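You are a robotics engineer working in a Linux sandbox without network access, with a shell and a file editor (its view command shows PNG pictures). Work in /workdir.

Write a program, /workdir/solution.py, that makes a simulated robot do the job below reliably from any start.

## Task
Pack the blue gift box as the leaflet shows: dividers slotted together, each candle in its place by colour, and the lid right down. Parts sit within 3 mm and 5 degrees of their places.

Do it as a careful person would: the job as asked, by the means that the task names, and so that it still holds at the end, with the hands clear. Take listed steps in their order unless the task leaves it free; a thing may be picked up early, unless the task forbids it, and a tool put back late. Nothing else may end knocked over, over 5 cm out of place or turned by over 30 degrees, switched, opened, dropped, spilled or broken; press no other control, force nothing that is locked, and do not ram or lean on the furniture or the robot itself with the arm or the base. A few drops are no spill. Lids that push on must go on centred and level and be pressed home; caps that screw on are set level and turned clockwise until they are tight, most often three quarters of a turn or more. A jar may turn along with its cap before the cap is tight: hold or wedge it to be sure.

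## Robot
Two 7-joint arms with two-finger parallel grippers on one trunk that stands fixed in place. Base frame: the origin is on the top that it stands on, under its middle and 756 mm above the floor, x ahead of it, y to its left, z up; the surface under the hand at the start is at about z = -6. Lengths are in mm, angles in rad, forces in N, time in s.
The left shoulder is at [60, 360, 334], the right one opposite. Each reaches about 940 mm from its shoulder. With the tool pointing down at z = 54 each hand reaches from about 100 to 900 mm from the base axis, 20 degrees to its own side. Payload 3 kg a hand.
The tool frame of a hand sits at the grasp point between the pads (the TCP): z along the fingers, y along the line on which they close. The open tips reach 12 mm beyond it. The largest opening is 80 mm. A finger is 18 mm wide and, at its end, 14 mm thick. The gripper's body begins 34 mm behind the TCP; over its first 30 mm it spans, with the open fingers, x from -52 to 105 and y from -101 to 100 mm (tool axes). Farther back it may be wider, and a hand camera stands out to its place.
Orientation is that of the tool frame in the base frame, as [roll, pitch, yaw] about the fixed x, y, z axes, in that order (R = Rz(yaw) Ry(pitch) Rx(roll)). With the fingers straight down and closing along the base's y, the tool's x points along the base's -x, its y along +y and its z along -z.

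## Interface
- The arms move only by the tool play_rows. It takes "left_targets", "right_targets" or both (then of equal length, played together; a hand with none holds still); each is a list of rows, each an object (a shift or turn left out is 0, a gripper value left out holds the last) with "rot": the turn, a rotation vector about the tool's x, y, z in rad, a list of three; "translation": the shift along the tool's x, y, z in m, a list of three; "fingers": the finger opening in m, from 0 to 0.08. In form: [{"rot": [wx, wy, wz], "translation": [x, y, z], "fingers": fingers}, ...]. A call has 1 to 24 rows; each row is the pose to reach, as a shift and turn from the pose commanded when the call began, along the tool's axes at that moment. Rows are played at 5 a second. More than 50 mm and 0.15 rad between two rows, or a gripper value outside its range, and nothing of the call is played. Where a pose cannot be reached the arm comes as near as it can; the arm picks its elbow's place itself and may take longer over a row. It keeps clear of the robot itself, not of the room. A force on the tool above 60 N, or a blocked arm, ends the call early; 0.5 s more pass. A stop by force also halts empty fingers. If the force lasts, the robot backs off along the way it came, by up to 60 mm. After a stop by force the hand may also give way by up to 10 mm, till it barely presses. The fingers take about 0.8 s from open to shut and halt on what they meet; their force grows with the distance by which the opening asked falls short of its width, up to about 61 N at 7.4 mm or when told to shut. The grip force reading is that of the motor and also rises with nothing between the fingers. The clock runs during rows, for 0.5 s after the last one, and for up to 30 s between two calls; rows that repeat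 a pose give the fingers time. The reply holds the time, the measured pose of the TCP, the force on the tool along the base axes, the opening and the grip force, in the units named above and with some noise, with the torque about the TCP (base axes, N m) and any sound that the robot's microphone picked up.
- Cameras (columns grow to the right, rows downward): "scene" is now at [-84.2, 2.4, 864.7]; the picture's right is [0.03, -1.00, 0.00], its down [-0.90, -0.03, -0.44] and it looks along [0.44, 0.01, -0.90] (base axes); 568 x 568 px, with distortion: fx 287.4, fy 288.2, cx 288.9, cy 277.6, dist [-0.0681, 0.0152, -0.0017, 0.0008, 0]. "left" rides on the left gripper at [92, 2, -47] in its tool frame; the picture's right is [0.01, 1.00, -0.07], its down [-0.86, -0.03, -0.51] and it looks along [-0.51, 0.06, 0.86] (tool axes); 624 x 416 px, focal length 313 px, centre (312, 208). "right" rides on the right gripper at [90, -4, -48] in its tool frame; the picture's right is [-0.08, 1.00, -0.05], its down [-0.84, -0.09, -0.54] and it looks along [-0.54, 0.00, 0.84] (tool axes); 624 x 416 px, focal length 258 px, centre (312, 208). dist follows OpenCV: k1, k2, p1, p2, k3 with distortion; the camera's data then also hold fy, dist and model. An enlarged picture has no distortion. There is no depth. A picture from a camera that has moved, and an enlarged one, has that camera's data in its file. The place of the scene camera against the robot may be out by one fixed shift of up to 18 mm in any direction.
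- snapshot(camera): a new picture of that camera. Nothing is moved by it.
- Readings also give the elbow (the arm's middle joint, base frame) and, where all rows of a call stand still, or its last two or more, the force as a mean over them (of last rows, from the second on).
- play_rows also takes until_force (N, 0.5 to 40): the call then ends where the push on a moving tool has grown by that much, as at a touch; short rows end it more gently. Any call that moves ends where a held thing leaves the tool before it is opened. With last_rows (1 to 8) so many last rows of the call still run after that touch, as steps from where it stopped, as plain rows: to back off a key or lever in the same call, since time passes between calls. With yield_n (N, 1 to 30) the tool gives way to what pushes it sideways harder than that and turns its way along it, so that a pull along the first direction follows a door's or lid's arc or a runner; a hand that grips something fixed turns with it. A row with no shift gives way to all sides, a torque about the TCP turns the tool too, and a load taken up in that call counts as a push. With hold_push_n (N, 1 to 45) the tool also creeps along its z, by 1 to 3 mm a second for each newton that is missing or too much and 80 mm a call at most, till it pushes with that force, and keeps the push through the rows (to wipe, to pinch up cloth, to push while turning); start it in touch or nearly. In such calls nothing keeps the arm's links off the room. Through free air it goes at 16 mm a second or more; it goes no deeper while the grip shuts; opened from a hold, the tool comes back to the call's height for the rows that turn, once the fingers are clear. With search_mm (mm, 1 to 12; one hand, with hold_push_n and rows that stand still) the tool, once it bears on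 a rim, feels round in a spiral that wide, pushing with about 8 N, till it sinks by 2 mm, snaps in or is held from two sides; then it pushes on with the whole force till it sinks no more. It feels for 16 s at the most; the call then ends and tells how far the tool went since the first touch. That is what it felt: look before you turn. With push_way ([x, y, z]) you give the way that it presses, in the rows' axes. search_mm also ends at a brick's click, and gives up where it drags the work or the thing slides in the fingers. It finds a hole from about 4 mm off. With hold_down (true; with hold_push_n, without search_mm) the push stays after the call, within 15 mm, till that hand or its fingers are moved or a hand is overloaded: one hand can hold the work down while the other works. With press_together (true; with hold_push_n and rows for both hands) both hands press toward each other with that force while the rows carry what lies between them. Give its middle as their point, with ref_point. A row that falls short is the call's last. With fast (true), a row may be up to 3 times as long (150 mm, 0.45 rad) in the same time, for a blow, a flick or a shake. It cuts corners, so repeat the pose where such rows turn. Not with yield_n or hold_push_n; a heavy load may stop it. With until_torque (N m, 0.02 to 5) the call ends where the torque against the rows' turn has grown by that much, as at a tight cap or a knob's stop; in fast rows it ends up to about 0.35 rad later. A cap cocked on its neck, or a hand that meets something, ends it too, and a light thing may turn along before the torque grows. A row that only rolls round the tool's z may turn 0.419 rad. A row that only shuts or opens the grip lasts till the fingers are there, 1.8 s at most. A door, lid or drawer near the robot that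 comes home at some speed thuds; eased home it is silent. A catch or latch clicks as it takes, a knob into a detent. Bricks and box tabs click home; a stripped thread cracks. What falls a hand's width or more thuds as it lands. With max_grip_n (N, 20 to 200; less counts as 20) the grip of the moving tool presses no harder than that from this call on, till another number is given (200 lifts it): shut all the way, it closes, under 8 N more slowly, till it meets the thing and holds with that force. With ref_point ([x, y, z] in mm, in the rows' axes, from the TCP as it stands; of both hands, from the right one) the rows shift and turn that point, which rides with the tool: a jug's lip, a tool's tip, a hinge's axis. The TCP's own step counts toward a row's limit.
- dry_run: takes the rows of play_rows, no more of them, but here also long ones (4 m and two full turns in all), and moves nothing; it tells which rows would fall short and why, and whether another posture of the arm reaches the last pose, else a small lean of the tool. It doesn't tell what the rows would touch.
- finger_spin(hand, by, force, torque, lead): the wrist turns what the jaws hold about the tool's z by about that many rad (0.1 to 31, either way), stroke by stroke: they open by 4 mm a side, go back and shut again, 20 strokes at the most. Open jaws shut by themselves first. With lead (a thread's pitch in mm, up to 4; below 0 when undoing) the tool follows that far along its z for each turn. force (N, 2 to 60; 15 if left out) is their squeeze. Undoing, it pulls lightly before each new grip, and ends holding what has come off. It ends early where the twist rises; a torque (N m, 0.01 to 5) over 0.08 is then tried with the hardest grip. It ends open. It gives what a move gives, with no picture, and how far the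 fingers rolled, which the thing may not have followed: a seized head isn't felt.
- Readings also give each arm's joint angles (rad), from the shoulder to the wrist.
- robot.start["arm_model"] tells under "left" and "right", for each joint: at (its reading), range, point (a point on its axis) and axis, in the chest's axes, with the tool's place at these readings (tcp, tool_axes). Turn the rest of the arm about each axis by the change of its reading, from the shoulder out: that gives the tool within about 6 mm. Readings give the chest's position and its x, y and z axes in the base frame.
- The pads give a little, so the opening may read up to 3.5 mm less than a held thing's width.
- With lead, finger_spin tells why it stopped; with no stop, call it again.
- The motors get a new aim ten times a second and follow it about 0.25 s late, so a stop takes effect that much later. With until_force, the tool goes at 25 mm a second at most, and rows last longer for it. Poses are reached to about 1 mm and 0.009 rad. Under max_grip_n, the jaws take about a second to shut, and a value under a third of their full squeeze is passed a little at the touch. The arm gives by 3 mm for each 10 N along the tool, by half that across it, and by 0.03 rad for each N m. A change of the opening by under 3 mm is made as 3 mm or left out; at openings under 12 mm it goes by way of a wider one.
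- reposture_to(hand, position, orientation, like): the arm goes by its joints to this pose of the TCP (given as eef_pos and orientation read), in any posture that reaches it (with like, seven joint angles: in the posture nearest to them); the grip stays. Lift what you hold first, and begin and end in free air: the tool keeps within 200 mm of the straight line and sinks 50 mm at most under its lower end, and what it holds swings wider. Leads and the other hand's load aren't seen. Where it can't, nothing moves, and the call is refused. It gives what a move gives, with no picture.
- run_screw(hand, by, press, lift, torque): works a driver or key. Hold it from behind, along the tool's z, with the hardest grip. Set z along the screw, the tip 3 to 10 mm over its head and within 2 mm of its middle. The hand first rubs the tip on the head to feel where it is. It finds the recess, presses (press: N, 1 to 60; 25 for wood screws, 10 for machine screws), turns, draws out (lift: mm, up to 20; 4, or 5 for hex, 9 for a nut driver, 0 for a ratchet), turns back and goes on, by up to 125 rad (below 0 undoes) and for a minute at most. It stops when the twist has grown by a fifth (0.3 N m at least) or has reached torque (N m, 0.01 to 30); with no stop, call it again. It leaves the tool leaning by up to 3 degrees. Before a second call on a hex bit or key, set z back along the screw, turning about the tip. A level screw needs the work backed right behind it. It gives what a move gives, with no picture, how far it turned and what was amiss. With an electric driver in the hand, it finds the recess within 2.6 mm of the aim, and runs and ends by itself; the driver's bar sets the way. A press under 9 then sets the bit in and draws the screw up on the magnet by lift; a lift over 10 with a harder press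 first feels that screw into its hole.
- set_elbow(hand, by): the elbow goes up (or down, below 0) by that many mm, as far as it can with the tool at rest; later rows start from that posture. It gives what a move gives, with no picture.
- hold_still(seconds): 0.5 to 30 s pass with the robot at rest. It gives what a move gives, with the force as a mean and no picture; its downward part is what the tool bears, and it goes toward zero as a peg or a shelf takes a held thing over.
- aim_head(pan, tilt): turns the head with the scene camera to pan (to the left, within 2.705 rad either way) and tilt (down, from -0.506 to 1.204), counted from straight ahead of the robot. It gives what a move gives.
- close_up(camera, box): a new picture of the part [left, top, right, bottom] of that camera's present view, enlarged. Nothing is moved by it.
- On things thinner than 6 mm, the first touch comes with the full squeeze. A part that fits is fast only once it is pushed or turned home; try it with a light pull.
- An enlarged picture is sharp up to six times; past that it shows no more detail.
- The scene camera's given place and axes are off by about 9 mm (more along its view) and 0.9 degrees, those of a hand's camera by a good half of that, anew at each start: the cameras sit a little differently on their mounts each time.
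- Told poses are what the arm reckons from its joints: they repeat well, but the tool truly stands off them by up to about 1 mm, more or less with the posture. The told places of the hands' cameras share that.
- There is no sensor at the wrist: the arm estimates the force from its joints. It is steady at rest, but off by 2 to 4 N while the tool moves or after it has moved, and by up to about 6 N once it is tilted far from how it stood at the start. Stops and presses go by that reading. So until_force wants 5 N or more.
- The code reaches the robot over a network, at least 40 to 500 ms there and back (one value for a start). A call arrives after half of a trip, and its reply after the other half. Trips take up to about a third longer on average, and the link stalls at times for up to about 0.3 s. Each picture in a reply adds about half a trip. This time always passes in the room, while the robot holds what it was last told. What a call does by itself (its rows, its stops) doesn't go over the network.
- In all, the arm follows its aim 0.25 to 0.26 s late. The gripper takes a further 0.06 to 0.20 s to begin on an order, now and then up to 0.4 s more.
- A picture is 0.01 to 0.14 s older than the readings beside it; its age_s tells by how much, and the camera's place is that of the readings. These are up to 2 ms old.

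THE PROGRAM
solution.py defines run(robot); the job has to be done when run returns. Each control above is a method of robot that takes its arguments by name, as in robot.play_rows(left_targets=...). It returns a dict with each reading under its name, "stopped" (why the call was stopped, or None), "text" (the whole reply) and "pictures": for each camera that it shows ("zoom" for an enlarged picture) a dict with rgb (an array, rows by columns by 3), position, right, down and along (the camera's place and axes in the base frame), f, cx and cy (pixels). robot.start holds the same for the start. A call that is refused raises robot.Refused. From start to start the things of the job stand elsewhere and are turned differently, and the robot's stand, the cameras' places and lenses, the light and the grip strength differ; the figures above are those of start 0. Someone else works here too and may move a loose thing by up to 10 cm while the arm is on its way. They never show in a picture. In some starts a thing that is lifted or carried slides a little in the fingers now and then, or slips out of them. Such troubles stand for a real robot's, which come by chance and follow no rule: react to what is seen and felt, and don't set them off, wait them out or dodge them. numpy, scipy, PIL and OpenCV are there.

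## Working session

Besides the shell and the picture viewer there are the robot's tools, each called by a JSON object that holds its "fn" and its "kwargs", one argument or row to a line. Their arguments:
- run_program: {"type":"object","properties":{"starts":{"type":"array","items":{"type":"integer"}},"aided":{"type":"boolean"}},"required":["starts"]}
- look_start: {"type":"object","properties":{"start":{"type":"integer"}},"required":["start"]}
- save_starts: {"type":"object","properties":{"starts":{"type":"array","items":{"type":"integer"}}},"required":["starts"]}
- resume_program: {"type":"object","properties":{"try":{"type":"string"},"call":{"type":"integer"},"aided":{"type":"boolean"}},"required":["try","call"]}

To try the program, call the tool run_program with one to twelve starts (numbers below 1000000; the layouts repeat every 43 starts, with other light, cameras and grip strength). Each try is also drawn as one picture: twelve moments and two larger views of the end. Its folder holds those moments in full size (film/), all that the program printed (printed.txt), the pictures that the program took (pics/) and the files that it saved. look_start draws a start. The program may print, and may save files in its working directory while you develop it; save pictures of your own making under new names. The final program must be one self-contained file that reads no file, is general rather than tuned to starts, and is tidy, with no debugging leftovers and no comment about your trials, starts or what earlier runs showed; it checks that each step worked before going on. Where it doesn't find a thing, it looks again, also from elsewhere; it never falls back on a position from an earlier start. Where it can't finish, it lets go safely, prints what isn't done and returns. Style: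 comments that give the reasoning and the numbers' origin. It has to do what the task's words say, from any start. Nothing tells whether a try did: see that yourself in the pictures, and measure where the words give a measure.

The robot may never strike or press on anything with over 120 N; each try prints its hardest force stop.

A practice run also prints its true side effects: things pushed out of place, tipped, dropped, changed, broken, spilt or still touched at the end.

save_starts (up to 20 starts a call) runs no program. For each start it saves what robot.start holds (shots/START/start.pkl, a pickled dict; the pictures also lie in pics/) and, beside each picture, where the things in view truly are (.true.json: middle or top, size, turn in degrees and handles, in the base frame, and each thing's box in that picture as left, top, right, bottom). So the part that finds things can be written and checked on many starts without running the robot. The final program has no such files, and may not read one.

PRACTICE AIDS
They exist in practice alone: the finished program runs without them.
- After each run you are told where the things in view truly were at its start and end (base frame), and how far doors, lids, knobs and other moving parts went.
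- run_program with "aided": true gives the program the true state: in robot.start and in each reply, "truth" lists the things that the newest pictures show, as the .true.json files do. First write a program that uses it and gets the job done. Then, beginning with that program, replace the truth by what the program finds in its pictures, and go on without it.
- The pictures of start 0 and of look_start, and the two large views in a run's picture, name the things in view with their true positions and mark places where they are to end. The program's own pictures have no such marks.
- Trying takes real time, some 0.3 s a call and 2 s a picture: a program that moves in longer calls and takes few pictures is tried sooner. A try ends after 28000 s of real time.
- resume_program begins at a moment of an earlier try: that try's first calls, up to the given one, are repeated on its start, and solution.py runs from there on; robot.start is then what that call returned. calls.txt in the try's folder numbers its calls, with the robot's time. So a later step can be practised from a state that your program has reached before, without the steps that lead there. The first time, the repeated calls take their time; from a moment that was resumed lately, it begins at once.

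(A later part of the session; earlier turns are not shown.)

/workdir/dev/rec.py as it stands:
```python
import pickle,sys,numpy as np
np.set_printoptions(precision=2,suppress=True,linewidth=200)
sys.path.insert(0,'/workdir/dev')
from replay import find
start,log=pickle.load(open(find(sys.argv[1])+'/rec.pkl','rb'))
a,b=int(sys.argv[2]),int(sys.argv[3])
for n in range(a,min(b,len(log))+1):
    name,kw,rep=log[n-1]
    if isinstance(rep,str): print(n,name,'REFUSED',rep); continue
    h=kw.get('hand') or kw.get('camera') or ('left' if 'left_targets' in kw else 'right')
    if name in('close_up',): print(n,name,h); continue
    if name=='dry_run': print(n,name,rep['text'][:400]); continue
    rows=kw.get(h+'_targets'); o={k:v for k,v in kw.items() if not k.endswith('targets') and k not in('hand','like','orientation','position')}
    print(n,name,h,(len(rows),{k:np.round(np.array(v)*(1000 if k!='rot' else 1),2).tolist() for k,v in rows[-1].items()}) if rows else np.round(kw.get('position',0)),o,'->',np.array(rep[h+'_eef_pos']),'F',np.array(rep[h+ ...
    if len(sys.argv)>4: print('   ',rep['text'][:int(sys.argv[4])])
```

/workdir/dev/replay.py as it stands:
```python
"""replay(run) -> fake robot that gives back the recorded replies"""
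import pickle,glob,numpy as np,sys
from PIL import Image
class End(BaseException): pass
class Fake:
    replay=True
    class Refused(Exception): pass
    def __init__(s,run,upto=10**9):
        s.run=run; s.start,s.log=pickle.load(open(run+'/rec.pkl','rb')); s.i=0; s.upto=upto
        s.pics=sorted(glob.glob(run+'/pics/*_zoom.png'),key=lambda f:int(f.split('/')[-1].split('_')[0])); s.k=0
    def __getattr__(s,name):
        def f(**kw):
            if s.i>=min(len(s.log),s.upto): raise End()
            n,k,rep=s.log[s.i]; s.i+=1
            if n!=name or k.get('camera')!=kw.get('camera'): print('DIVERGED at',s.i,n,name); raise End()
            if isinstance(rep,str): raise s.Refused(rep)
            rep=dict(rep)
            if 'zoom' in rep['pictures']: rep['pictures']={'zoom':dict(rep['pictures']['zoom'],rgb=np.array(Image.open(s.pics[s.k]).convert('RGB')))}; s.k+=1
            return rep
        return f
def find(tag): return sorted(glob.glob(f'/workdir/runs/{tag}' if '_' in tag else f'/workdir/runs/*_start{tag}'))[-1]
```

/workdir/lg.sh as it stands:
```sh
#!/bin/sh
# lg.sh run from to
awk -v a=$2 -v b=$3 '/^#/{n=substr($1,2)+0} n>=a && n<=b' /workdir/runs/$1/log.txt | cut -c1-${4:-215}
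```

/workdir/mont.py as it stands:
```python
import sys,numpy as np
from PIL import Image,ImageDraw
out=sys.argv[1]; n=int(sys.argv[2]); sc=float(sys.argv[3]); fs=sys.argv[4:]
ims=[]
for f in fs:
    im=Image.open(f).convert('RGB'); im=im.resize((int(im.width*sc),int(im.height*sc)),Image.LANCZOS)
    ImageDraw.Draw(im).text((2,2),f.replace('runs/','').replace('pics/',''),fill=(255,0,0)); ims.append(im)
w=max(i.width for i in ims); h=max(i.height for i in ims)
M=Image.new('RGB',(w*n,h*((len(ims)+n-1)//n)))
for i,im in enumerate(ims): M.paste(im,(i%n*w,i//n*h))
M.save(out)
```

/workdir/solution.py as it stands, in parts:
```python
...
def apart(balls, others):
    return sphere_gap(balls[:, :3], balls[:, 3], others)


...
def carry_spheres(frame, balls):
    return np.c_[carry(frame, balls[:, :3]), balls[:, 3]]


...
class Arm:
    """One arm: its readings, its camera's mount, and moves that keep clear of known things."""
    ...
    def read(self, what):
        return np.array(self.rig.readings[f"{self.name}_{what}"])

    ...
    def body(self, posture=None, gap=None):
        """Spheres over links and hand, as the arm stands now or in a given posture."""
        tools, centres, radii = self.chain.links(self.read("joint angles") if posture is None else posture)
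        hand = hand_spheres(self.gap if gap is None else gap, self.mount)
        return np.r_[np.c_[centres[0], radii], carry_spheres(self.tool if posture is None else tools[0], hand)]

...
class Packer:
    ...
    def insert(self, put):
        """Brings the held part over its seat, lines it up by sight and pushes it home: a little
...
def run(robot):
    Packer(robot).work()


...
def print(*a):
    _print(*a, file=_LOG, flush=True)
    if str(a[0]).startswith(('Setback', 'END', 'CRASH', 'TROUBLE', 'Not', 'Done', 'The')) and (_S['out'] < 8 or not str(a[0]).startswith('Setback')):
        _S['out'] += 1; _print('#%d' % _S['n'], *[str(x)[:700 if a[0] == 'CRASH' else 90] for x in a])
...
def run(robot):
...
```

{"fn": "run_program", "kwargs": {
  "starts": [20,21,25,26,28,29,30,8,60,43],
  "aided": true
}}

```text
start 20: the program ran to its end; ended at 842 s after 471 calls; force stops 0; side effects: none; picture: runs/029_start20/film.png
truly, at the start (base frame, mm): gift box middle [310.0, 103.0, 8.0], turned -98.0 degrees; long divider middle [250.0, 378.0, 19.0], turned 93.0 degrees; short divider middle [292.0, 380.0, 19.0], turned 93.0 degrees; short divider middle [334.0, 383.0, 19.0], turned 93.0 degrees; purple votive middle [203.0, -254.0, 18.0], turned 26.0 degrees; cream votive middle [371.0, 504.0, 28.0], turned -25.0 degrees; yellow votive middle [403.0, 363.0, 28.0], turned -112.0 degrees; yellow votive middle [179.0, -122.0, 18.0], turned 93.0 degrees; cream votive middle [275.0, -162.0, 29.0], turned -73.0 degrees; purple votive middle [432.0, 272.0, 28.0], turned 146.0 degrees; gift box lid middle [399.0, -146.0, 32.0], turned 120.0 degrees; gift box leaflet middle [632.0, -237.0, 123.0], turned -87.0 degrees; yellow t-shirt middle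 [615.0, 164.0, 36.0], its own corners (two of the hem, then the upper outer ends) [[516.0, 201.0, -8.0], [548.0, 185.0, -8.0], [520.0, 120.0, 21.0], [521.0, 133.0, -5.0]], the middle of its top edge [675.0, 145.0, 69.0], 12% lying open; divider board middle [329.0, 382.0, 1.0], turned -87.0 degrees; lid board middle [377.0, -172.0, -4.0], turned -87.0 degrees
truly, at the end (base frame, mm): gift box middle [310.0, 103.0, 7.0], turned -98.0 degrees; yellow votive middle [338.0, 144.0, 21.0], turned -165.0 degrees; purple votive middle [326.0, 55.0, 21.0], turned 78.0 degrees; gift box lid middle [309.0, 103.0, 42.0], turned 82.0 degrees; divider board middle [328.0, 382.0, 1.0], turned -87.0 degrees
#70 Setback: it doesn't show how the long divider sits in the fingers.
#76 Setback: it doesn't show how the long divider sits in the fingers.
#87 Setback: the long divider has shifted in the fingers.
#101 Setback: the right hand missed the long divider.
#127 Setback: the long divider isn't where it was.
#471 Done: the box is packed and shut.
#471 END calls 471 sim 842 s cpu 97 s mem 281

start 21: the program ran to its end; ended at 694 s after 405 calls; force stops 0; side effects: none; picture: runs/029_start21/film.png
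truly, at the start (base frame, mm): gift box middle [351.0, -32.0, 17.0], turned 164.0 degrees; long divider middle [220.0, 257.0, 28.0], turned 99.0 degrees; short divider middle [262.0, 264.0, 28.0], turned 99.0 degrees; short divider middle [303.0, 270.0, 28.0], turned 99.0 degrees; cream votive middle [368.0, 176.0, 37.0], turned 21.0 degrees; purple votive middle [253.0, -419.0, 37.0], turned 109.0 degrees; yellow votive middle [377.0, 298.0, 37.0], turned -91.0 degrees; yellow votive middle [247.0, -207.0, 37.0], turned -165.0 degrees; purple votive middle [320.0, 380.0, 37.0], turned -139.0 degrees; cream votive middle [208.0, -354.0, 37.0], turned 45.0 degrees; gift box lid middle [366.0, -337.0, 41.0], turned 98.0 degrees; yellow t-shirt middle [573.0, 63.0, 45.0], its own corners (two of the hem, then the upper outer ends) [[471.0, 94.0, 1.0], [504.0, 80.0, 1.0], [480.0, 13.0, 30.0], [480.0, 27.0, 3.0]], the middle of its top edge [633.0, 48.0, 78.0], 12% lying open; gift box leaflet middle [613.0, -338.0, 132.0], turned -83.0 degrees; divider board middle [299.0, 270.0, 10.0], turned -81.0 degrees; lid board middle [326.0, -292.0, 5.0], turned -83.0 degrees
truly, at the end (base frame, mm): gift box middle [352.0, -31.0, 17.0], turned 164.0 degrees; gift box lid middle [352.0, -31.0, 51.0], turned 164.0 degrees; lid board middle [326.0, -292.0, 5.0], turned -83.0 degrees; divider board middle [299.0, 270.0, 10.0], turned -81.0 degrees; gift box leaflet middle [613.0, -338.0, 132.0], turned -83.0 degrees
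#319 Setback: the cream candle isn't where it was.
#405 Done: the box is packed and shut.
#405 END calls 405 sim 694 s cpu 69 s mem 277

start 25: the program ran to its end; ended at 812 s after 475 calls; force stops 0; side effects: none; picture: runs/029_start25/film.png
truly, at the start (base frame, mm): gift box middle [344.0, -52.0, 9.0], turned 45.0 degrees; long divider middle [277.0, 222.0, 20.0], turned 101.0 degrees; short divider middle [320.0, 230.0, 20.0], turned -79.0 degrees; short divider middle [363.0, 239.0, 20.0], turned 101.0 degrees; cream votive middle [459.0, 342.0, 30.0], turned -2.0 degrees; purple votive middle [413.0, 255.0, 30.0], turned -163.0 degrees; yellow votive middle [277.0, -424.0, 31.0], turned -9.0 degrees; yellow votive middle [279.0, -282.0, 31.0], turned -141.0 degrees; purple votive middle [353.0, 355.0, 30.0], turned 169.0 degrees; cream votive middle [211.0, -249.0, 20.0], turned 17.0 degrees; gift box lid middle [431.0, -361.0, 34.0], turned -112.0 degrees; yellow t-shirt middle [639.0, 61.0, 37.0], its own corners (two of the hem, then the upper outer ends) [[539.0, 97.0, -7.0], [571.0, 81.0, -7.0], [544.0, 15.0, 22.0], [545.0, 29.0, -5.0]], the middle of its top edge [699.0, 43.0, 70.0], 12% lying open; gift box leaflet middle [659.0, -359.0, 124.0], turned -85.0 degrees; divider board middle [358.0, 238.0, 2.0], turned -79.0 degrees; lid board middle [380.0, -333.0, -3.0], turned -88.0 degrees
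truly, at the end (base frame, mm): gift box middle [345.0, -51.0, 9.0], turned 45.0 degrees; gift box lid middle [345.0, -51.0, 45.0], turned -135.0 degrees; lid board middle [380.0, -333.0, -3.0], turned -88.0 degrees; divider board middle [358.0, 238.0, 2.0], turned -79.0 degrees; gift box leaflet middle [659.0, -359.0, 124.0], turned -85.0 degrees
#275 Setback: the left arm was stopped: stopped in row 1 (left hand): the arm was blocked (arm 
#297 Setback: the left arm was stopped: stopped in row 1 (left hand): the arm was blocked (arm 
#310 Setback: the left arm was stopped: stopped (left hand): the arm was blocked (arm near the 
#350 Setback: the left arm was stopped: stopped (left hand): the arm was blocked (arm near the 
#360 Setback: the left arm was stopped: stopped (left hand): the arm was blocked (arm near the 
#370 Setback: the left arm was stopped: stopped (left hand): the arm was blocked (arm near the 
#380 Setback: the left arm was stopped: stopped (left hand): the arm was blocked (arm near the 
#390 Setback: the left arm was stopped: stopped (left hand): the arm was blocked (arm near the 
#475 Done: the box is packed and shut.
#475 END calls 475 sim 812 s cpu 89 s mem 258

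start 26: the program ran to its end; ended at 511 s after 361 calls; force stops 0; side effects: none; picture: runs/029_start26/film.png
truly, at the start (base frame, mm): gift box middle [363.0, -34.0, 15.0], turned 15.0 degrees; long divider middle [228.0, 312.0, 27.0], turned 97.0 degrees; short divider middle [270.0, 317.0, 27.0], turned 97.0 degrees; short divider middle [312.0, 322.0, 27.0], turned 97.0 degrees; cream votive middle [296.0, -226.0, 37.0], turned -118.0 degrees; purple votive middle [378.0, 228.0, 36.0], turned 31.0 degrees; yellow votive middle [277.0, -173.0, 37.0], turned -6.0 degrees; yellow votive middle [363.0, 390.0, 36.0], turned -35.0 degrees; purple votive middle [432.0, 237.0, 36.0], turned 172.0 degrees; cream votive middle [286.0, -380.0, 37.0], turned 152.0 degrees; gift box lid middle [444.0, -255.0, 40.0], turned 83.0 degrees; yellow t-shirt middle [602.0, 124.0, 44.0], its own corners (two of the hem, then the upper outer ends) [[500.0, 153.0, 0.0], [533.0, 139.0, 0.0], [510.0, 73.0, 29.0], [510.0, 86.0, 2.0]], the middle of its top edge [662.0, 109.0, 77.0], 12% lying open; gift box leaflet middle [651.0, -277.0, 131.0], turned -83.0 degrees; lid board middle [383.0, -260.0, 4.0], turned -81.0 degrees
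truly, at the end (base frame, mm): gift box middle [365.0, -34.0, 15.0], turned 15.0 degrees; gift box lid middle [365.0, -34.0, 50.0], turned -165.0 degrees; divider board middle [307.0, 321.0, 9.0], turned -83.0 degrees; lid board middle [383.0, -260.0, 4.0], turned -81.0 degrees
#361 Done: the box is packed and shut.
#361 END calls 361 sim 511 s cpu 62 s mem 269

start 28: the program ran to its end; ended at 700 s after 395 calls; force stops 0; side effects: none; picture: runs/029_start28/film.png
truly, at the start (base frame, mm): gift box middle [409.0, -1.0, 9.0], turned 102.0 degrees; long divider middle [209.0, 248.0, 21.0], turned 100.0 degrees; short divider middle [252.0, 256.0, 21.0], turned 100.0 degrees; short divider middle [295.0, 264.0, 21.0], turned 100.0 degrees; cream votive middle [353.0, 339.0, 30.0], turned 169.0 degrees; purple votive middle [267.0, -440.0, 31.0], turned -123.0 degrees; yellow votive middle [459.0, 333.0, 20.0], turned 82.0 degrees; yellow votive middle [403.0, 180.0, 30.0], turned 170.0 degrees; purple votive middle [258.0, -300.0, 31.0], turned 65.0 degrees; cream votive middle [191.0, -237.0, 20.0], turned 176.0 degrees; gift box lid middle [388.0, -303.0, 35.0], turned 128.0 degrees; gift box leaflet middle [617.0, -347.0, 124.0], turned -86.0 degrees; lid board middle [364.0, -320.0, -3.0], turned -86.0 degrees; yellow t-shirt middle [602.0, 36.0, 37.0], its own corners (two of the hem, then the upper outer ends) [[502.0, 71.0, -7.0], [534.0, 55.0, -7.0], [508.0, -10.0, 22.0], [509.0, 3.0, -5.0]], the middle of its top edge [662.0, 18.0, 70.0], 12% lying open; divider board middle [290.0, 263.0, 3.0], turned -80.0 degrees
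truly, at the end (base frame, mm): gift box middle [409.0, -1.0, 9.0], turned 102.0 degrees; yellow votive middle [423.0, 51.0, 22.0], turned 47.0 degrees; gift box lid middle [410.0, 0.0, 45.0], turned 102.0 degrees; lid board middle [364.0, -320.0, -3.0], turned -86.0 degrees; divider board middle [290.0, 263.0, 3.0], turned -80.0 degrees; gift box leaflet middle [617.0, -347.0, 124.0], turned -86.0 degrees
#156 Setback: the left arm was stopped: stopped (right hand): the held thing left the tool; the
#395 Done: the box is packed and shut.
#395 END calls 395 sim 700 s cpu 78 s mem 254

start 29: the program ran to its end; ended at 791 s after 415 calls; force stops 0; side effects: none; picture: runs/029_start29/film.png
truly, at the start (base frame, mm): gift box middle [318.0, 137.0, 8.0], turned 16.0 degrees; long divider middle [263.0, 402.0, 19.0], turned 89.0 degrees; short divider middle [305.0, 401.0, 19.0], turned 89.0 degrees; short divider middle [347.0, 400.0, 19.0], turned 89.0 degrees; cream votive middle [449.0, 506.0, 28.0], turned -41.0 degrees; purple votive middle [205.0, -144.0, 28.0], turned -135.0 degrees; yellow votive middle [437.0, 446.0, 28.0], turned -143.0 degrees; yellow votive middle [191.0, -76.0, 18.0], turned 117.0 degrees; purple votive middle [471.0, 356.0, 28.0], turned 61.0 degrees; cream votive middle [166.0, -269.0, 18.0], turned 122.0 degrees; gift box lid middle [359.0, -243.0, 32.0], turned -112.0 degrees; yellow t-shirt middle [612.0, 142.0, 36.0], its own corners (two of the hem, then the upper outer ends) [[515.0, 186.0, -8.0], [546.0, 168.0, -8.0], [513.0, 105.0, 21.0], [515.0, 119.0, -5.0]], the middle of its top edge [669.0, 118.0, 69.0], 12% lying open; divider board middle [342.0, 400.0, 2.0], turned -91.0 degrees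; gift box leaflet middle [584.0, -258.0, 123.0], turned -91.0 degrees; lid board middle [330.0, -233.0, -4.0], turned -91.0 degrees
truly, at the end (base frame, mm): gift box middle [318.0, 138.0, 8.0], turned 16.0 degrees; short divider middle [297.0, 131.0, 9.0], turned -74.0 degrees; cream votive middle [355.0, 173.0, 21.0], turned -85.0 degrees; yellow votive middle [368.0, 129.0, 21.0], turned 158.0 degrees; purple votive middle [324.0, 116.0, 21.0], turned 17.0 degrees; gift box lid middle [319.0, 138.0, 42.0], turned 16.0 degrees; divider board middle [342.0, 400.0, 2.0], turned -91.0 degrees; lid board middle [330.0, -233.0, -4.0], turned -91.0 degrees; gift box leaflet middle [584.0, -258.0, 123.0], turned -91.0 degrees
#415 Done: the box is packed and shut.
#415 END calls 415 sim 790 s cpu 77 s mem 276

start 30: the program ran to its end; ended at 718 s after 382 calls; force stops 0; side effects: none; picture: runs/029_start30/film.png
truly, at the start (base frame, mm): gift box middle [414.0, -34.0, 12.0], turned -92.0 degrees; long divider middle [308.0, 271.0, 23.0], turned 89.0 degrees; short divider middle [351.0, 271.0, 23.0], turned 89.0 degrees; short divider middle [394.0, 270.0, 23.0], turned 89.0 degrees; cream votive middle [446.0, 364.0, 33.0], turned 19.0 degrees; purple votive middle [216.0, -265.0, 34.0], turned -82.0 degrees; yellow votive middle [456.0, 154.0, 33.0], turned 107.0 degrees; yellow votive middle [224.0, -377.0, 34.0], turned -155.0 degrees; purple votive middle [385.0, 393.0, 33.0], turned 76.0 degrees; cream votive middle [286.0, -222.0, 34.0], turned 107.0 degrees; gift box lid middle [387.0, -355.0, 37.0], turned -78.0 degrees; yellow t-shirt middle [629.0, 26.0, 40.0], its own corners (two of the hem, then the upper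 outer ends) [[535.0, 75.0, -4.0], [564.0, 55.0, -4.0], [529.0, -7.0, 25.0], [532.0, 7.0, -2.0]], the middle of its top edge [686.0, 0.0, 73.0], 12% lying open; gift box leaflet middle [598.0, -348.0, 127.0], turned -94.0 degrees; divider board middle [389.0, 270.0, 6.0], turned -91.0 degrees
truly, at the end (base frame, mm): gift box middle [415.0, -33.0, 12.0], turned -92.0 degrees; short divider middle [416.0, -10.0, 13.0], turned 178.0 degrees; short divider middle [414.0, -57.0, 13.0], turned -2.0 degrees; cream votive middle [393.0, 14.0, 25.0], turned -43.0 degrees; yellow votive middle [440.0, 13.0, 25.0], turned 104.0 degrees; purple votive middle [392.0, -32.0, 25.0], turned 47.0 degrees; gift box lid middle [415.0, -34.0, 47.0], turned 88.0 degrees; lid board middle [323.0, -308.0, 0.0], turned -101.0 degrees; gift box leaflet middle [598.0, -348.0, 127.0], turned -94.0 degrees; divider board middle [389.0, 270.0, 6.0], turned -91.0 degrees
#170 Setback: the purple candle isn't where it was.
#382 Done: the box is packed and shut.
#382 END calls 382 sim 718 s cpu 73 s mem 277

start 8: the program ran to its end; ended at 760 s after 413 calls; force stops 0; side effects: none; picture: runs/029_start8/film.png
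truly, at the start (base frame, mm): gift box middle [283.0, 141.0, 17.0], turned 3.0 degrees; short divider middle [291.0, 442.0, 28.0], turned 89.0 degrees; short divider middle [332.0, 441.0, 28.0], turned 89.0 degrees; cream votive middle [511.0, 464.0, 19.0], turned 87.0 degrees; purple votive middle [314.0, 542.0, 37.0], turned 156.0 degrees; yellow votive middle [169.0, -40.0, 38.0], turned -177.0 degrees; yellow votive middle [158.0, -104.0, 38.0], turned 2.0 degrees; purple votive middle [410.0, 545.0, 37.0], turned 79.0 degrees; cream votive middle [113.0, -225.0, 38.0], turned 130.0 degrees; gift box lid middle [315.0, -148.0, 41.0], turned -151.0 degrees; divider board middle [328.0, 441.0, 11.0], turned -91.0 degrees; yellow t-shirt middle [560.0, 174.0, 46.0], its own corners (two of the hem, then the upper outer ends) [[467.0, 224.0, 2.0], [496.0, 203.0, 1.0], [460.0, 143.0, 30.0], [463.0, 156.0, 4.0]], the middle of its top edge [617.0, 147.0, 79.0], 12% lying open; gift box leaflet middle [526.0, -232.0, 133.0], turned -96.0 degrees
truly, at the end (base frame, mm): gift box middle [283.0, 142.0, 17.0], turned 3.0 degrees; short divider middle [305.0, 143.0, 18.0], turned -87.0 degrees; cream votive middle [327.0, 166.0, 30.0], turned 8.0 degrees; purple votive middle [282.0, 165.0, 30.0], turned 114.0 degrees; purple votive middle [285.0, 119.0, 30.0], turned 34.0 degrees; gift box lid middle [283.0, 141.0, 51.0], turned -177.0 degrees; divider board middle [328.0, 441.0, 11.0], turned -91.0 degrees; gift box leaflet middle [526.0, -232.0, 133.0], turned -96.0 degrees; lid board middle [263.0, -169.0, 5.0], turned -101.0 degrees
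#413 Done: the box is packed and shut.
#413 END calls 413 sim 760 s cpu 87 s mem 282

start 60: the program ran to its end; ended at 650 s after 366 calls; force stops 0; side effects: none; picture: runs/029_start60/film.png
truly, at the start (base frame, mm): gift box middle [400.0, 61.0, 14.0], turned -67.0 degrees; long divider middle [297.0, 312.0, 26.0], turned 86.0 degrees; short divider middle [341.0, 309.0, 26.0], turned 86.0 degrees; short divider middle [385.0, 306.0, 26.0], turned 86.0 degrees; cream votive middle [323.0, 196.0, 35.0], turned 123.0 degrees; purple votive middle [225.0, -186.0, 36.0], turned -39.0 degrees; yellow votive middle [473.0, 297.0, 35.0], turned -151.0 degrees; yellow votive middle [274.0, -178.0, 36.0], turned -164.0 degrees; purple votive middle [468.0, 206.0, 35.0], turned -31.0 degrees; cream votive middle [209.0, -368.0, 36.0], turned -90.0 degrees; gift box lid middle [357.0, -296.0, 39.0], turned 163.0 degrees; yellow t-shirt middle [609.0, 39.0, 42.0], its own corners (two of the hem, then the upper outer ends) [[513.0, 85.0, -2.0], [544.0, 66.0, -2.0], [510.0, 4.0, 27.0], [512.0, 18.0, 0.0]], the middle of its top edge [666.0, 15.0, 75.0], 12% lying open; divider board middle [380.0, 306.0, 7.0], turned -94.0 degrees; gift box leaflet middle [595.0, -352.0, 129.0], turned -92.0 degrees; lid board middle [323.0, -292.0, 2.0], turned -95.0 degrees
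truly, at the end (base frame, mm): gift box middle [400.0, 61.0, 14.0], turned -66.0 degrees; yellow votive middle [398.0, 8.0, 27.0], turned -157.0 degrees; purple votive middle [423.0, 70.0, 27.0], turned -103.0 degrees; gift box lid middle [401.0, 61.0, 50.0], turned 114.0 degrees; divider board middle [380.0, 306.0, 7.0], turned -94.0 degrees; lid board middle [323.0, -292.0, 2.0], turned -95.0 degrees; gift box leaflet middle [595.0, -352.0, 129.0], turned -92.0 degrees
#366 Done: the box is packed and shut.
#366 END calls 366 sim 650 s cpu 91 s mem 256

start 43: the program ran to its end; ended at 623 s after 384 calls; force stops 0; side effects: none; picture: runs/029_start43/film.png
truly, at the start (base frame, mm): gift box middle [330.0, 46.0, 11.0], turned -172.0 degrees; long divider middle [262.0, 252.0, 22.0], turned 96.0 degrees; short divider middle [305.0, 257.0, 22.0], turned 96.0 degrees; short divider middle [348.0, 261.0, 22.0], turned 96.0 degrees; purple votive middle [330.0, -409.0, 33.0], turned 140.0 degrees; cream votive middle [376.0, 387.0, 32.0], turned -93.0 degrees; yellow votive middle [431.0, 419.0, 21.0], turned -80.0 degrees; yellow votive middle [235.0, -329.0, 21.0], turned -56.0 degrees; cream votive middle [256.0, -405.0, 21.0], turned 78.0 degrees; purple votive middle [317.0, 370.0, 32.0], turned -25.0 degrees; gift box lid middle [462.0, -236.0, 36.0], turned -101.0 degrees; gift box leaflet middle [663.0, -294.0, 126.0], turned -84.0 degrees; lid board middle [398.0, -295.0, -1.0], turned -82.0 degrees; yellow t-shirt middle [626.0, 97.0, 39.0], its own corners (two of the hem, then the upper outer ends) [[525.0, 130.0, -5.0], [558.0, 115.0, -5.0], [533.0, 49.0, 24.0], [533.0, 62.0, -3.0]], the middle of its top edge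 [686.0, 80.0, 72.0], 12% lying open
truly, at the end (base frame, mm): gift box middle [330.0, 46.0, 11.0], turned -171.0 degrees; gift box lid middle [330.0, 47.0, 46.0], turned 9.0 degrees; lid board middle [398.0, -295.0, -1.0], turned -82.0 degrees; divider board middle [343.0, 261.0, 5.0], turned -84.0 degrees
#384 Done: the box is packed and shut.
#384 END calls 384 sim 623 s cpu 69 s mem 279
```

```bash
cd /workdir; ./lg.sh 029_start20 48 165 200; python3 dev/rec.py 029_start20 58 70 | cut -c1-150;  ls runs/029_start20/o0[5-9]* | cut -d/ -f3 | tr '\n' ' '; python3 mont.py m.png 2 1 runs/029_start20/o0{69,70,86,87}.jpg
```

```text
#49 t88 fetch  -> long divider@[250. 377.  19.] left d4.9 c2.9(46 deg) w2 / left d4.9 c1.2(46 deg) w2
#55 t108 sight left long divider@[250. 377.  19.] True -> 1.72 ERR[0.  0.6 0.1] tilt 0
#58 t111 sight left long divider@[250. 379.  19.] False -> 0.23 ERR[0.2 0.7 0.2] tilt 0
#70 t130 measure_held  !! it doesn't show how the long divider sits in the fingers
Setback: it doesn't show how the long divider sits in the fingers.
#76 t140 measure_held  !! it doesn't show how the long divider sits in the fingers
Setback: it doesn't show how the long divider sits in the fingers.
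#77 t145 exchange  -> long divider@[309. 103. 102.] left d0.0 c1.1(40 deg) w2 / right d4.1 c0.9(40 deg) w2
#85 t161 measure_held  !! the long divider has shifted in the fingers
Setback: the long divider has shifted in the fingers.
#88 t167 exchange  -> long divider@[420.   5. 246.] left d0.0 c2.5(68 deg) w2 / right d4.1 c0.9(22 deg) w2
#93 t173 measure_held  -> long divider box [309.9 102.4  -8.7   0.    0.   81.6] grip [ -4.1  -0.8  53.1   0.2 -55.9   0.2] sup (0.90,None,0.88,0.42) gap 2.2 left ERR[-0.  -0.4 13.8] tilt 5
#96 t179 measure_held  -> long divider box [309.8 102.6  -8.6   0.    0.   81.6] grip [ -4.1  -0.8  53.1   0.2 -55.9   0.2] sup (0.86,None,0.91,0.44) gap 2.2 left ERR[ 0.1 -0.6 13.9] tilt 5
#101 t192 hand_over R(left 2.5 o18) R(right 0.9 o18) !! the right hand missed the long divider
Setback: the right hand missed the long divider.
#103 t192 clearings long divider@[360.  -5. 145.] -> ([164. 164.  -9.],[ 404. -392.   -9.],[ 260. -396.   -9.],[168.  64.  -9.])
#109 t208 lower  -> 0.6 F[-0.9 -1.2  8.8]
#112 t214 set_down left -> None
#118 t228 locate  -> 3 views long divider@[167.  66.   6.] 0.96 z-axis [ 0. -0.  1.] ERR[ 0.  -0.  -0.1] tilt 0
marks 0.24793100799014942 -0.0023425323380428485
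#118 t228 fetch  -> long divider@[167.  66.   6.] right d0.0 c1.9(0 deg) w2 / right d0.0 c1.0(0 deg) w2
#124 t244 sight right long divider@[167.  66.   6.] True -> 7.96 ERR[ 1.2 -0.8  7.8] tilt 0
#127 t247 sight right long divider@[168.  65.  14.] False -> 7.54 ERR[ 2.2 -1.5 15.2] tilt 0
Setback: the long divider isn't where it was.
#138 t272 locate  -> 3 views long divider@[167.  66.   6.] 0.96 z-axis [-0.01 -0.01  1.  ] ERR[-0.  -0.  -0.4] tilt 0
marks 0.1276823268263668 -0.0037988660691956645
#138 t272 fetch  -> long divider@[167.  66.   6.] right d1.6 c1.3(23 deg) w2 / right d1.6 c0.9(23 deg) w2
#143 t284 sight right long divider@[167.  66.   6.] True -> 13.67 ERR[ 5.8 -4.4 11.2] tilt 0
#146 t287 sight right long divider@[173.  62.  17.] False -> 3.93 ERR[ 6.5 -5.4  7.5] tilt 0
#156 t303 measure_held  -> long divider box [309.6 102.2  -8.9  -0.   -0.   81.7] grip [ 6.2 -0.1 37.3 -0.2 23.  -0. ] sup (0.83,0.83,0.89,0.89) gap 1.6 left ERR[ 0.5 -0.6 -0.4] tilt 0
#159 t308 measure_held  -> long divider box [309.6 102.1  -8.8  -0.   -0.   81.7] grip [ 6.2  0.  37.5 -0.2 22.9 -0. ] sup (0.78,0.84,0.85,0.90) gap 1.6 left ERR[ 0.  -1.1 -0.6] tilt 0
#163 t318 lower  -> 0.0 F[ 0.5 -1.9  7.2]
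miss long divider [-0.  -0.   0.1] 0.1
58 close_up left
59 dry_run every row is in reach
60 play_rows left (4, {'translation': [-0.05, -0.18, 14.87], 'rot': [-0.0, 0.0, 0.0]}) {'until_force': 9} -> [246.9 436.6  51.2] F [-0.5 -1.2  0. ] ga
61 play_rows left (7, {'translation': [-0.0, 0.0, 25.0], 'rot': [0.0, 0.0, 0.0]}) {'until_force': 9} -> [248.  418.6  33.4] F [-0.6 -0.6  1. ] gap 18.
62 play_rows left (2, {'fingers': 0.0}) {'max_grip_n': 40} -> [248.1 418.8  33.4] F [-0.5 -0.6  1.1] gap 2.4 q [-0.66  0.22 -0.01  2.92  0.94  0.8   0
63 play_rows left (11, {'translation': [58.62, 0.0, -56.93], 'rot': [0.0, 0.0, 0.0]}) {} -> [248.  419.1 115.7] F [-1.8 -0.1  1.4] gap 2.4 q [-0.69 -0
64 reposture_to left [225. 281. 127.] {} -> [225.6 279.7 127.2] F [ 1.2 -4.2  0.7] gap 3.0 q [0.09 0.08 0.17 2.73 0.17 1.37 0.12] None
65 reposture_to left [197. 236. 181.] {} -> [199.8 230.6 181.4] F [  5.1 -12.4  -1.4] gap 19.4 q [ 0.46 -0.02  0.53  2.68 -0.22  1.59  0.12] None
66 reposture_to left [304.  63. 115.] {} -> [303.7  62.5 115.1] F [-0.6 -1.2  2.9] gap 2.2 q [ 0.93  0.3   0.15  2.33 -0.51  1.26 -0.28] None
67 reposture_to right [500.  81. 186.] {} -> [499.6  80.7 185.9] F [ 1.1  1.3 -0.1] gap 79.9 q [ 0.14  0.71  0.68  1.59 -0.05  1.31 -2.26] None
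68 play_rows left (9, {'translation': [-23.06, -0.13, 22.49], 'rot': [0.0, 0.0, 0.0]}) {'until_force': 9} -> [303.6  63.3  83. ] F [-1.2  0.3  1.9] ga
69 close_up left
70 close_up right
o055.jpg o058.jpg o069.jpg o070.jpg o075.jpg o076.jpg o084.jpg o085.jpg o092.jpg o093.jpg o095.jpg o096.jpg Traceback (most recent call last):
  File "/workdir/mont.py", line 6, in <module>
    im=Image.open(f).convert('RGB'); im=im.resize((int(im.width*sc),int(im.height*sc)),Image.LANCZOS)
       ~~~~~~~~~~^^^
    fp = builtins.open(filename, "rb")
FileNotFoundError: [Errno 2] No such file or directory: 'runs/029_start20/o086.jpg'
```

View /workdir/m.png

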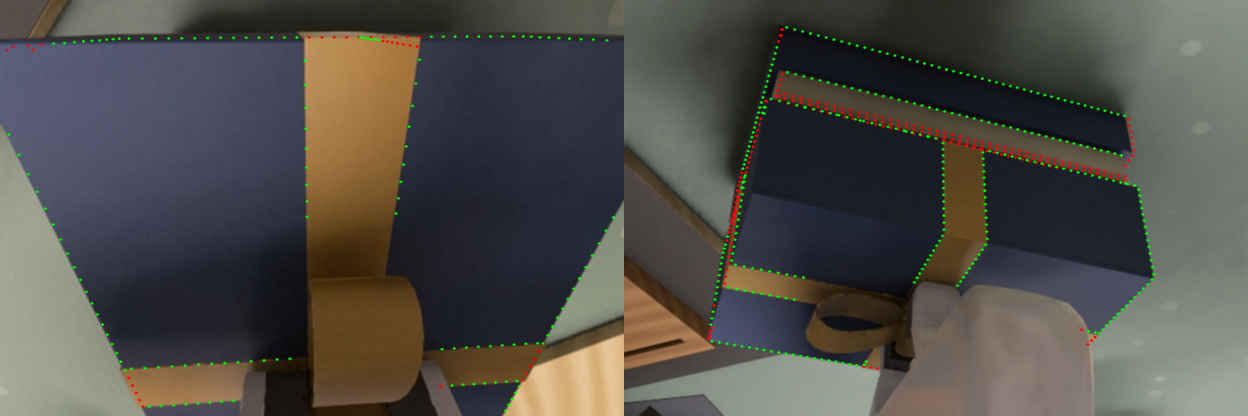

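```bash
cd /workdir && cat > /tmp/x.py <<'EOF'
import sys,pickle
sys.path.insert(0,'/workdir/dev')
from replay import *
run_=find('029_start20')
src=open(run_+'/solution.py').read().split('# ======================= development')[0]
exec(compile(src,'sol','exec'))
np.set_printoptions(precision=0,suppress=True,linewidth=220)
r=Fake(run_,67); old=Arm.hop
def hop(self,*a):
    x=old(self,*a)
    if self.part:
        L=carry_spheres(self.tool,self.load); print(r.i,L[:,:3].min(0),L[:,:3].max(0),'column gap',apart(L,self.column),'own links',apart(L,self.body()[:8]))
    return x
Arm.hop=hop
try: run(r)
except End: pass
EOF
OMP_NUM_THREADS=1 python3 /tmp/x.py; python3 mont.py m.png 2 1 runs/029_start20/o0{69,70,95,96}.jpg runs/029_start20/o1{24,43}.jpg
```

```text
64 [126. 279. 103.] [241. 284. 143.] column gap 32.136955545751945 own links 134.12924332985742
65 [155. 219. 156.] [209. 320. 205.] column gap 36.252311464997874 own links 95.65241569491
66 [301.  45.  94.] [318. 159. 108.] column gap 252.47434136040482 own links 317.24069399244985
```

View /workdir/m.png

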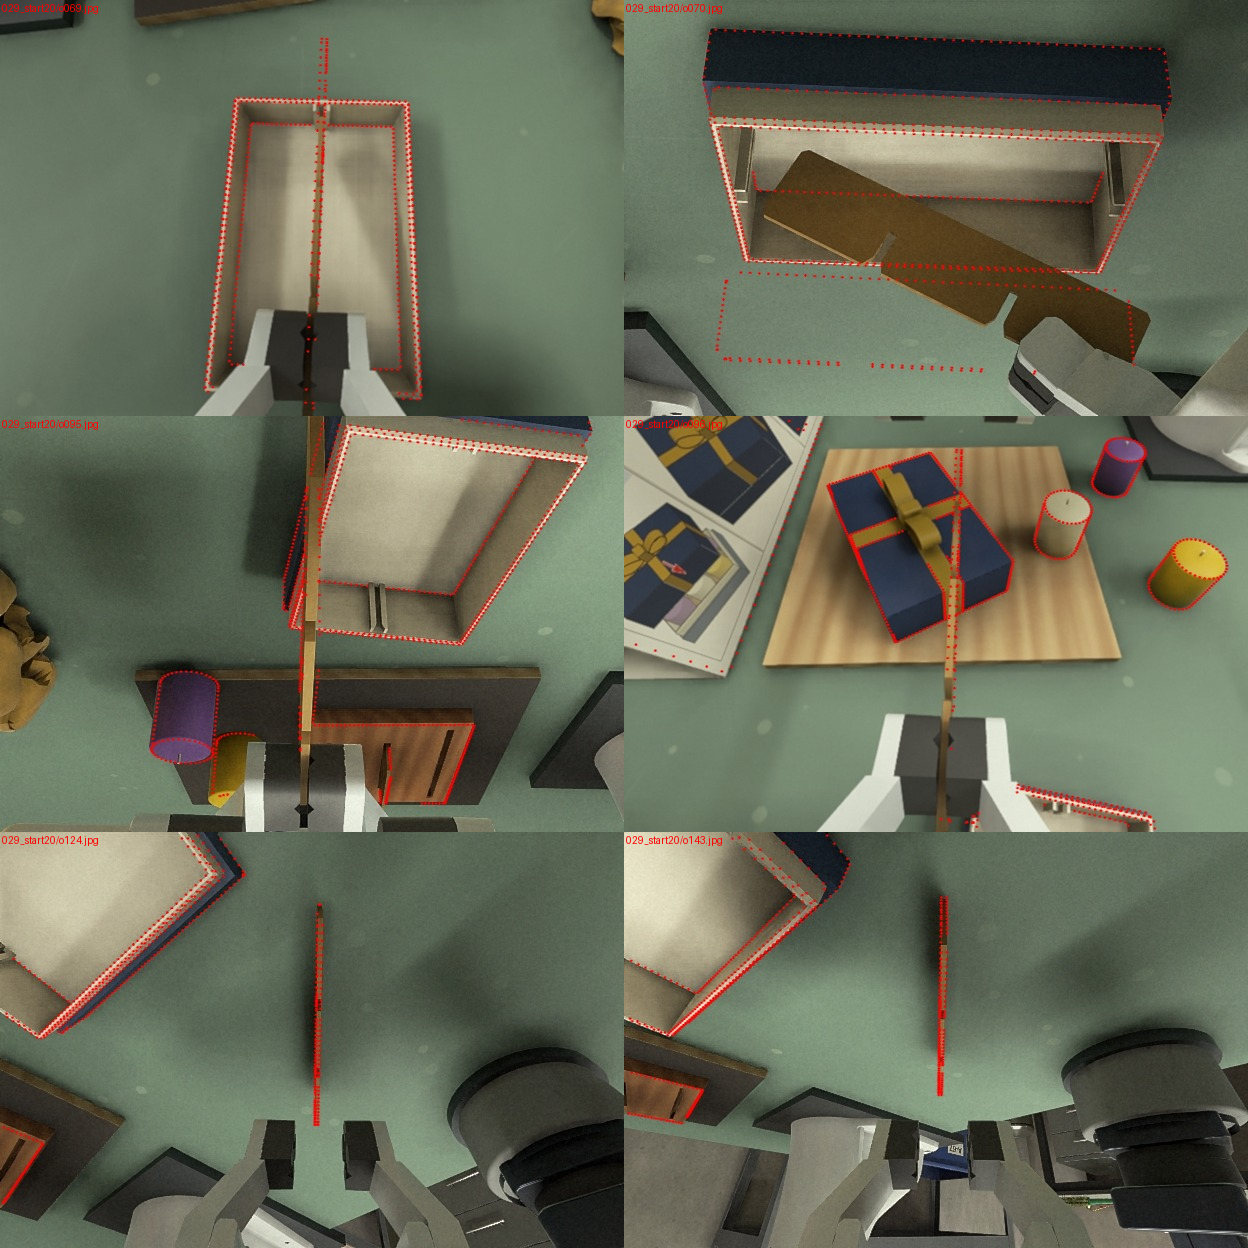

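```bash
cd /workdir && ./lg.sh 029_start25 262 425 260 | grep -v -E "^marks|^Setback|locate"; python3 dev/rec.py 029_start25 268 276 | cut -c1-200;  python3 dev/rec.py 029_start25 348 350 | cut -c1-200; ./lg.sh 029_start28 143 180 200
```

```text
#266 t404 miss  -> 0.26 ERR[-0.8 -0.1  0.1] tilt 0 sup (0.77,0.96)
#266 t404 fetch  -> yellow candle@[ 276. -425.   26.] right d1.6 c2.8(23 deg) w39 / right d1.6 c1.6(23 deg) w39
#267 REFUSED reposture_to it found no way there; nothing moved {'position': [195.48, 72.14, 175.8], 'like': [0.27, -0.47, 0.62, 2.98, -1.72, -0.21, 1.89]}
#269 REFUSED reposture_to it found no way there; nothing moved {'position': [195.48, 72.14, 175.8], 'like': [0.27, -0.47, 0.62, 2.98, -1.72, -0.21, 1.89]}
#271 REFUSED reposture_to it found no way there; nothing moved {'position': [195.48, 72.14, 175.8], 'like': [0.27, -0.47, 0.62, 2.98, -1.72, -0.21, 1.89]}
#273 REFUSED reposture_to it found no way there; nothing moved {'position': [195.48, 72.14, 175.8], 'like': [0.27, -0.47, 0.62, 2.98, -1.72, -0.21, 1.89]}
#274 REFUSED reposture_to it found no way there; nothing moved {'position': [198.19, 63.05, 179.45], 'like': [0.31, -0.44, 0.58, 2.98, -1.66, -0.2, 1.83]}
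#275 play_rows STOP stopped in row 1 (left hand): the arm was blocked (arm near the robot's body); the commanded pose is now the m []
#284 t432 fetch  -> yellow candle@[ 277. -424.   26.] right d1.6 c2.8(22 deg) w39 / right d1.6 c1.8(23 deg) w39
#286 REFUSED reposture_to it found no way there; nothing moved {'position': [195.48, 72.14, 175.8], 'like': [0.27, -0.47, 0.62, 2.98, -1.72, -0.21, 1.89]}
#288 REFUSED reposture_to it found no way there; nothing moved {'position': [195.48, 72.14, 175.8], 'like': [0.27, -0.47, 0.62, 2.98, -1.72, -0.21, 1.89]}
#290 REFUSED reposture_to it found no way there; nothing moved {'position': [195.48, 72.14, 175.8], 'like': [0.27, -0.47, 0.62, 2.98, -1.72, -0.21, 1.89]}
#291 REFUSED reposture_to it found no way there; nothing moved {'position': [223.58, 72.14, 184.6], 'like': [0.25, -0.48, 0.6, 2.98, -1.67, -0.17, 1.74]}
#293 REFUSED reposture_to it found no way there; nothing moved {'position': [195.48, 72.14, 175.8], 'like': [0.27, -0.47, 0.62, 2.98, -1.72, -0.21, 1.89]}
#294 REFUSED reposture_to it found no way there; nothing moved {'position': [209.54, 71.73, 180.12], 'like': [0.26, -0.47, 0.61, 2.98, -1.69, -0.19, 1.82]}
#296 REFUSED reposture_to it found no way there; nothing moved {'position': [195.48, 72.14, 175.8], 'like': [0.27, -0.47, 0.62, 2.98, -1.72, -0.21, 1.89]}
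#297 play_rows STOP stopped in row 1 (left hand): the arm was blocked (arm near the robot's body); the commanded pose is now the m []
#305 t466 fetch  -> yellow candle@[ 277. -424.   26.] right d1.6 c2.7(22 deg) w39 / right d1.6 c1.9(23 deg) w39
#307 REFUSED reposture_to it found no way there; nothing moved {'position': [195.48, 72.14, 175.8], 'like': [0.27, -0.47, 0.62, 2.98, -1.72, -0.21, 1.89]}
#309 REFUSED reposture_to it found no way there; nothing moved {'position': [195.48, 72.14, 175.8], 'like': [0.27, -0.47, 0.62, 2.98, -1.72, -0.21, 1.89]}
#310 reposture_to STOP stopped (left hand): the arm was blocked (arm near the robot's body); the commanded pose is now the measured o []
#310 t476 fetch  -> cream candle@[ 211. -249.   15.] left d0.0 c0.9(0 deg) w39 / left d0.0 c1.9(0 deg) w39
#314 t486 sight left cream candle@[ 211. -249.   15.] True -> 0.45 ERR[-0.  -0.5 -0.9] tilt 0
#317 t488 sight left cream candle@[ 211. -250.   15.] False -> 0.46 ERR[ 0.3 -0.2 -0.9] tilt 0
#327 t503 measure_held  -> cream candle box [344.9 -51.7  -7.9  -0.   -0.   44.7] grip [-0.1 -0.2 46.8  0.2 -0.2 -0. ] sup (0.81,0.96,0.59,0.75) gap 38.8 right ERR[-0.4 -0.  -0.7] tilt 0
#330 t510 measure_held  -> cream candle box [344.9 -51.4  -7.9  -0.   -0.   44.7] grip [-0.  -0.2 47.1  0.2 -0.2 -0. ] sup (0.84,0.97,0.78,0.77) gap 38.8 right ERR[ 0.2 -0.3 -0.7] tilt 0
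#336 t525 lower  -> -0.9 F[-1.7  0.9  0. ]
miss cream candle [ 0.5  0.2 -0.8] 0.5
#341 t530 miss  -> 0.19 ERR[ 0.3 -0.3 -0. ] tilt 0 sup (0.80,0.88)
#348 t546 fetch  -> yellow candle@[ 277. -424.   26.] right d1.6 c2.5(23 deg) w39 / right d1.6 c1.8(23 deg) w39
#350 reposture_to STOP stopped (left hand): the arm was blocked (arm near the robot's body); the commanded pose is now the measured o []
#358 t574 fetch  -> yellow candle@[ 277. -424.   26.] right d1.6 c2.6(23 deg) w39 / right d1.6 c1.8(23 deg) w39
#360 reposture_to STOP stopped (left hand): the arm was blocked (arm near the robot's body); the commanded pose is now the measured o []
#368 t603 fetch  -> yellow candle@[ 277. -424.   26.] right d1.6 c2.6(23 deg) w39 / right d1.6 c1.8(23 deg) w39
#370 reposture_to STOP stopped (left hand): the arm was blocked (arm near the robot's body); the commanded pose is now the measured o []
#378 t632 fetch  -> yellow candle@[ 277. -424.   26.] right d1.6 c2.5(23 deg) w39 / right d1.6 c1.8(23 deg) w39
#380 reposture_to STOP stopped (left hand): the arm was blocked (arm near the robot's body); the commanded pose is now the measured o []
#388 t660 fetch  -> yellow candle@[ 277. -424.   26.] right d1.6 c2.6(22 deg) w39 / right d1.6 c1.8(23 deg) w39
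#390 reposture_to STOP stopped (left hand): the arm was blocked (arm near the robot's body); the commanded pose is now the measured o []
#398 t690 fetch  -> yellow candle@[ 277. -424.   26.] right d1.6 c3.0(22 deg) w39 / right d1.6 c2.1(23 deg) w39
#403 t704 sight right yellow candle@[ 277. -424.   26.] True -> 1.12 ERR[-0.3  0.8 -1.5] tilt 0
#406 t706 sight right yellow candle@[ 277. -423.   26.] False -> 1.31 ERR[-1.5  1.4 -1.5] tilt 0
#417 t721 measure_held  -> yellow candle box [344.2 -51.7  -7.7  -0.   -0.   44.6] grip [20.1 -0.1 44.1  0.  20.8 -0. ] sup (None,0.81,0.85,0.71) gap 39.2 left ERR[0.1 0.4 0.8] tilt 1
#420 t723 measure_held  -> yellow candle box [344.2 -51.5  -7.6  -0.   -0.   44.6] grip [20.  -0.  44.3  0.  20.7  0.1] sup (None,0.81,0.77,0.79) gap 39.2 left ERR[-0.2  0.1  0.2] tilt 2
#424 t732 lower  -> 0.2 F[0.  0.7 3.6]
miss yellow candle [ 1.   0.  -0.8] 0.8
268 reposture_to left [217.  33. 186.] {} -> [216.4  31.8 185.9] F [ 0.5 -0.2  0.7] gap 79.8 q [ 0.51 -0.32  0.38  2.94 -1.41 -0.1   1.54] None
269 reposture_to REFUSED it found no way there; nothing moved
270 reposture_to left [209.  42. 186.] {} -> [208.5  41.5 186.6] F [1.2 0.3 1.5] gap 79.8 q [ 0.41 -0.38  0.48  2.97 -1.43 -0.15  1.58] None
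271 reposture_to REFUSED it found no way there; nothing moved
272 reposture_to left [201.  55. 182.] {} -> [202.   54.6 182.7] F [0.5 0.4 1.3] gap 79.8 q [ 0.37 -0.42  0.52  2.99 -1.52 -0.18  1.67] None
273 reposture_to REFUSED it found no way there; nothing moved
274 reposture_to REFUSED it found no way there; nothing moved
275 play_rows left (1, {'translation': [8.36, 3.37, -1.41], 'rot': [-0.01, 0.01, 0.0]}) {} -> [201.6  54.4 182.2] F [0.3 0.6 1.8] gap 79.8 q [ 0.37 -0.42  0.52  3.   -1.51 -0.18  1.66] stopped in row 
276 reposture_to left [431. 250. 261.] {} -> [431.3 249.7 260.8] F [ 0.9 -0.8 -1.6] gap 79.8 q [ 0.04 -0.56  0.29  2.94 -0.93  0.34 -0.07] None
348 close_up right
349 reposture_to left [330. 103. 224.] {} -> [330.4 102.8 224.5] F [0.9 1.  0.7] gap 79.8 q [ 0.14 -0.52  0.52  2.94 -1.48  0.01  1.16] None
350 reposture_to left [196.  72. 176.] {} -> [261.   77.  197.4] F [ 0.7 -0.5 -0.4] gap 79.8 q [ 0.21 -0.5   0.57  2.97 -1.57 -0.11  1.52] stopped (left hand): the arm was blocked (arm near the robot'
#147 t272 sight right purple candle@[ 264. -436.   15.] True -> 11.77 ERR[ 0.2  0.3 -1. ] tilt 0
#150 t276 sight right purple candle@[ 267. -440.   26.] False -> 0.30 ERR[-0.1  0.4 -1. ] tilt 0
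#156 reposture_to STOP stopped (right hand): the held thing left the tool; the commanded pose is now the measured one []
Setback: the left arm was stopped: stopped (right hand): the held thing left the tool; the commanded pose is now the measured one.
#161 t301 overview [ 266.5 -439.5  110.7] -> None
#161 t301 find purple candle@[ 267. -440.  111.] -> None
#167 t309 locate  -> 3 views purple candle@[ 263. -440.   26.] 0.87 z-axis [0.01 0.01 1.  ] ERR[ 0.   0.1 -1.3] tilt 0
marks 0.3459087777419705 0.045
#167 t309 fetch  -> purple candle@[ 263. -440.   26.] right d2.4 c1.7(35 deg) w39 / right d2.4 c1.8(34 deg) w39
#171 t320 sight right purple candle@[ 263. -440.   26.] True -> 1.34 ERR[-1.1  0.8 -1.3] tilt 0
#174 t324 sight right purple candle@[ 262. -439.   26.] False -> 0.21 ERR[-1.2  1.  -1.3] tilt 0
```

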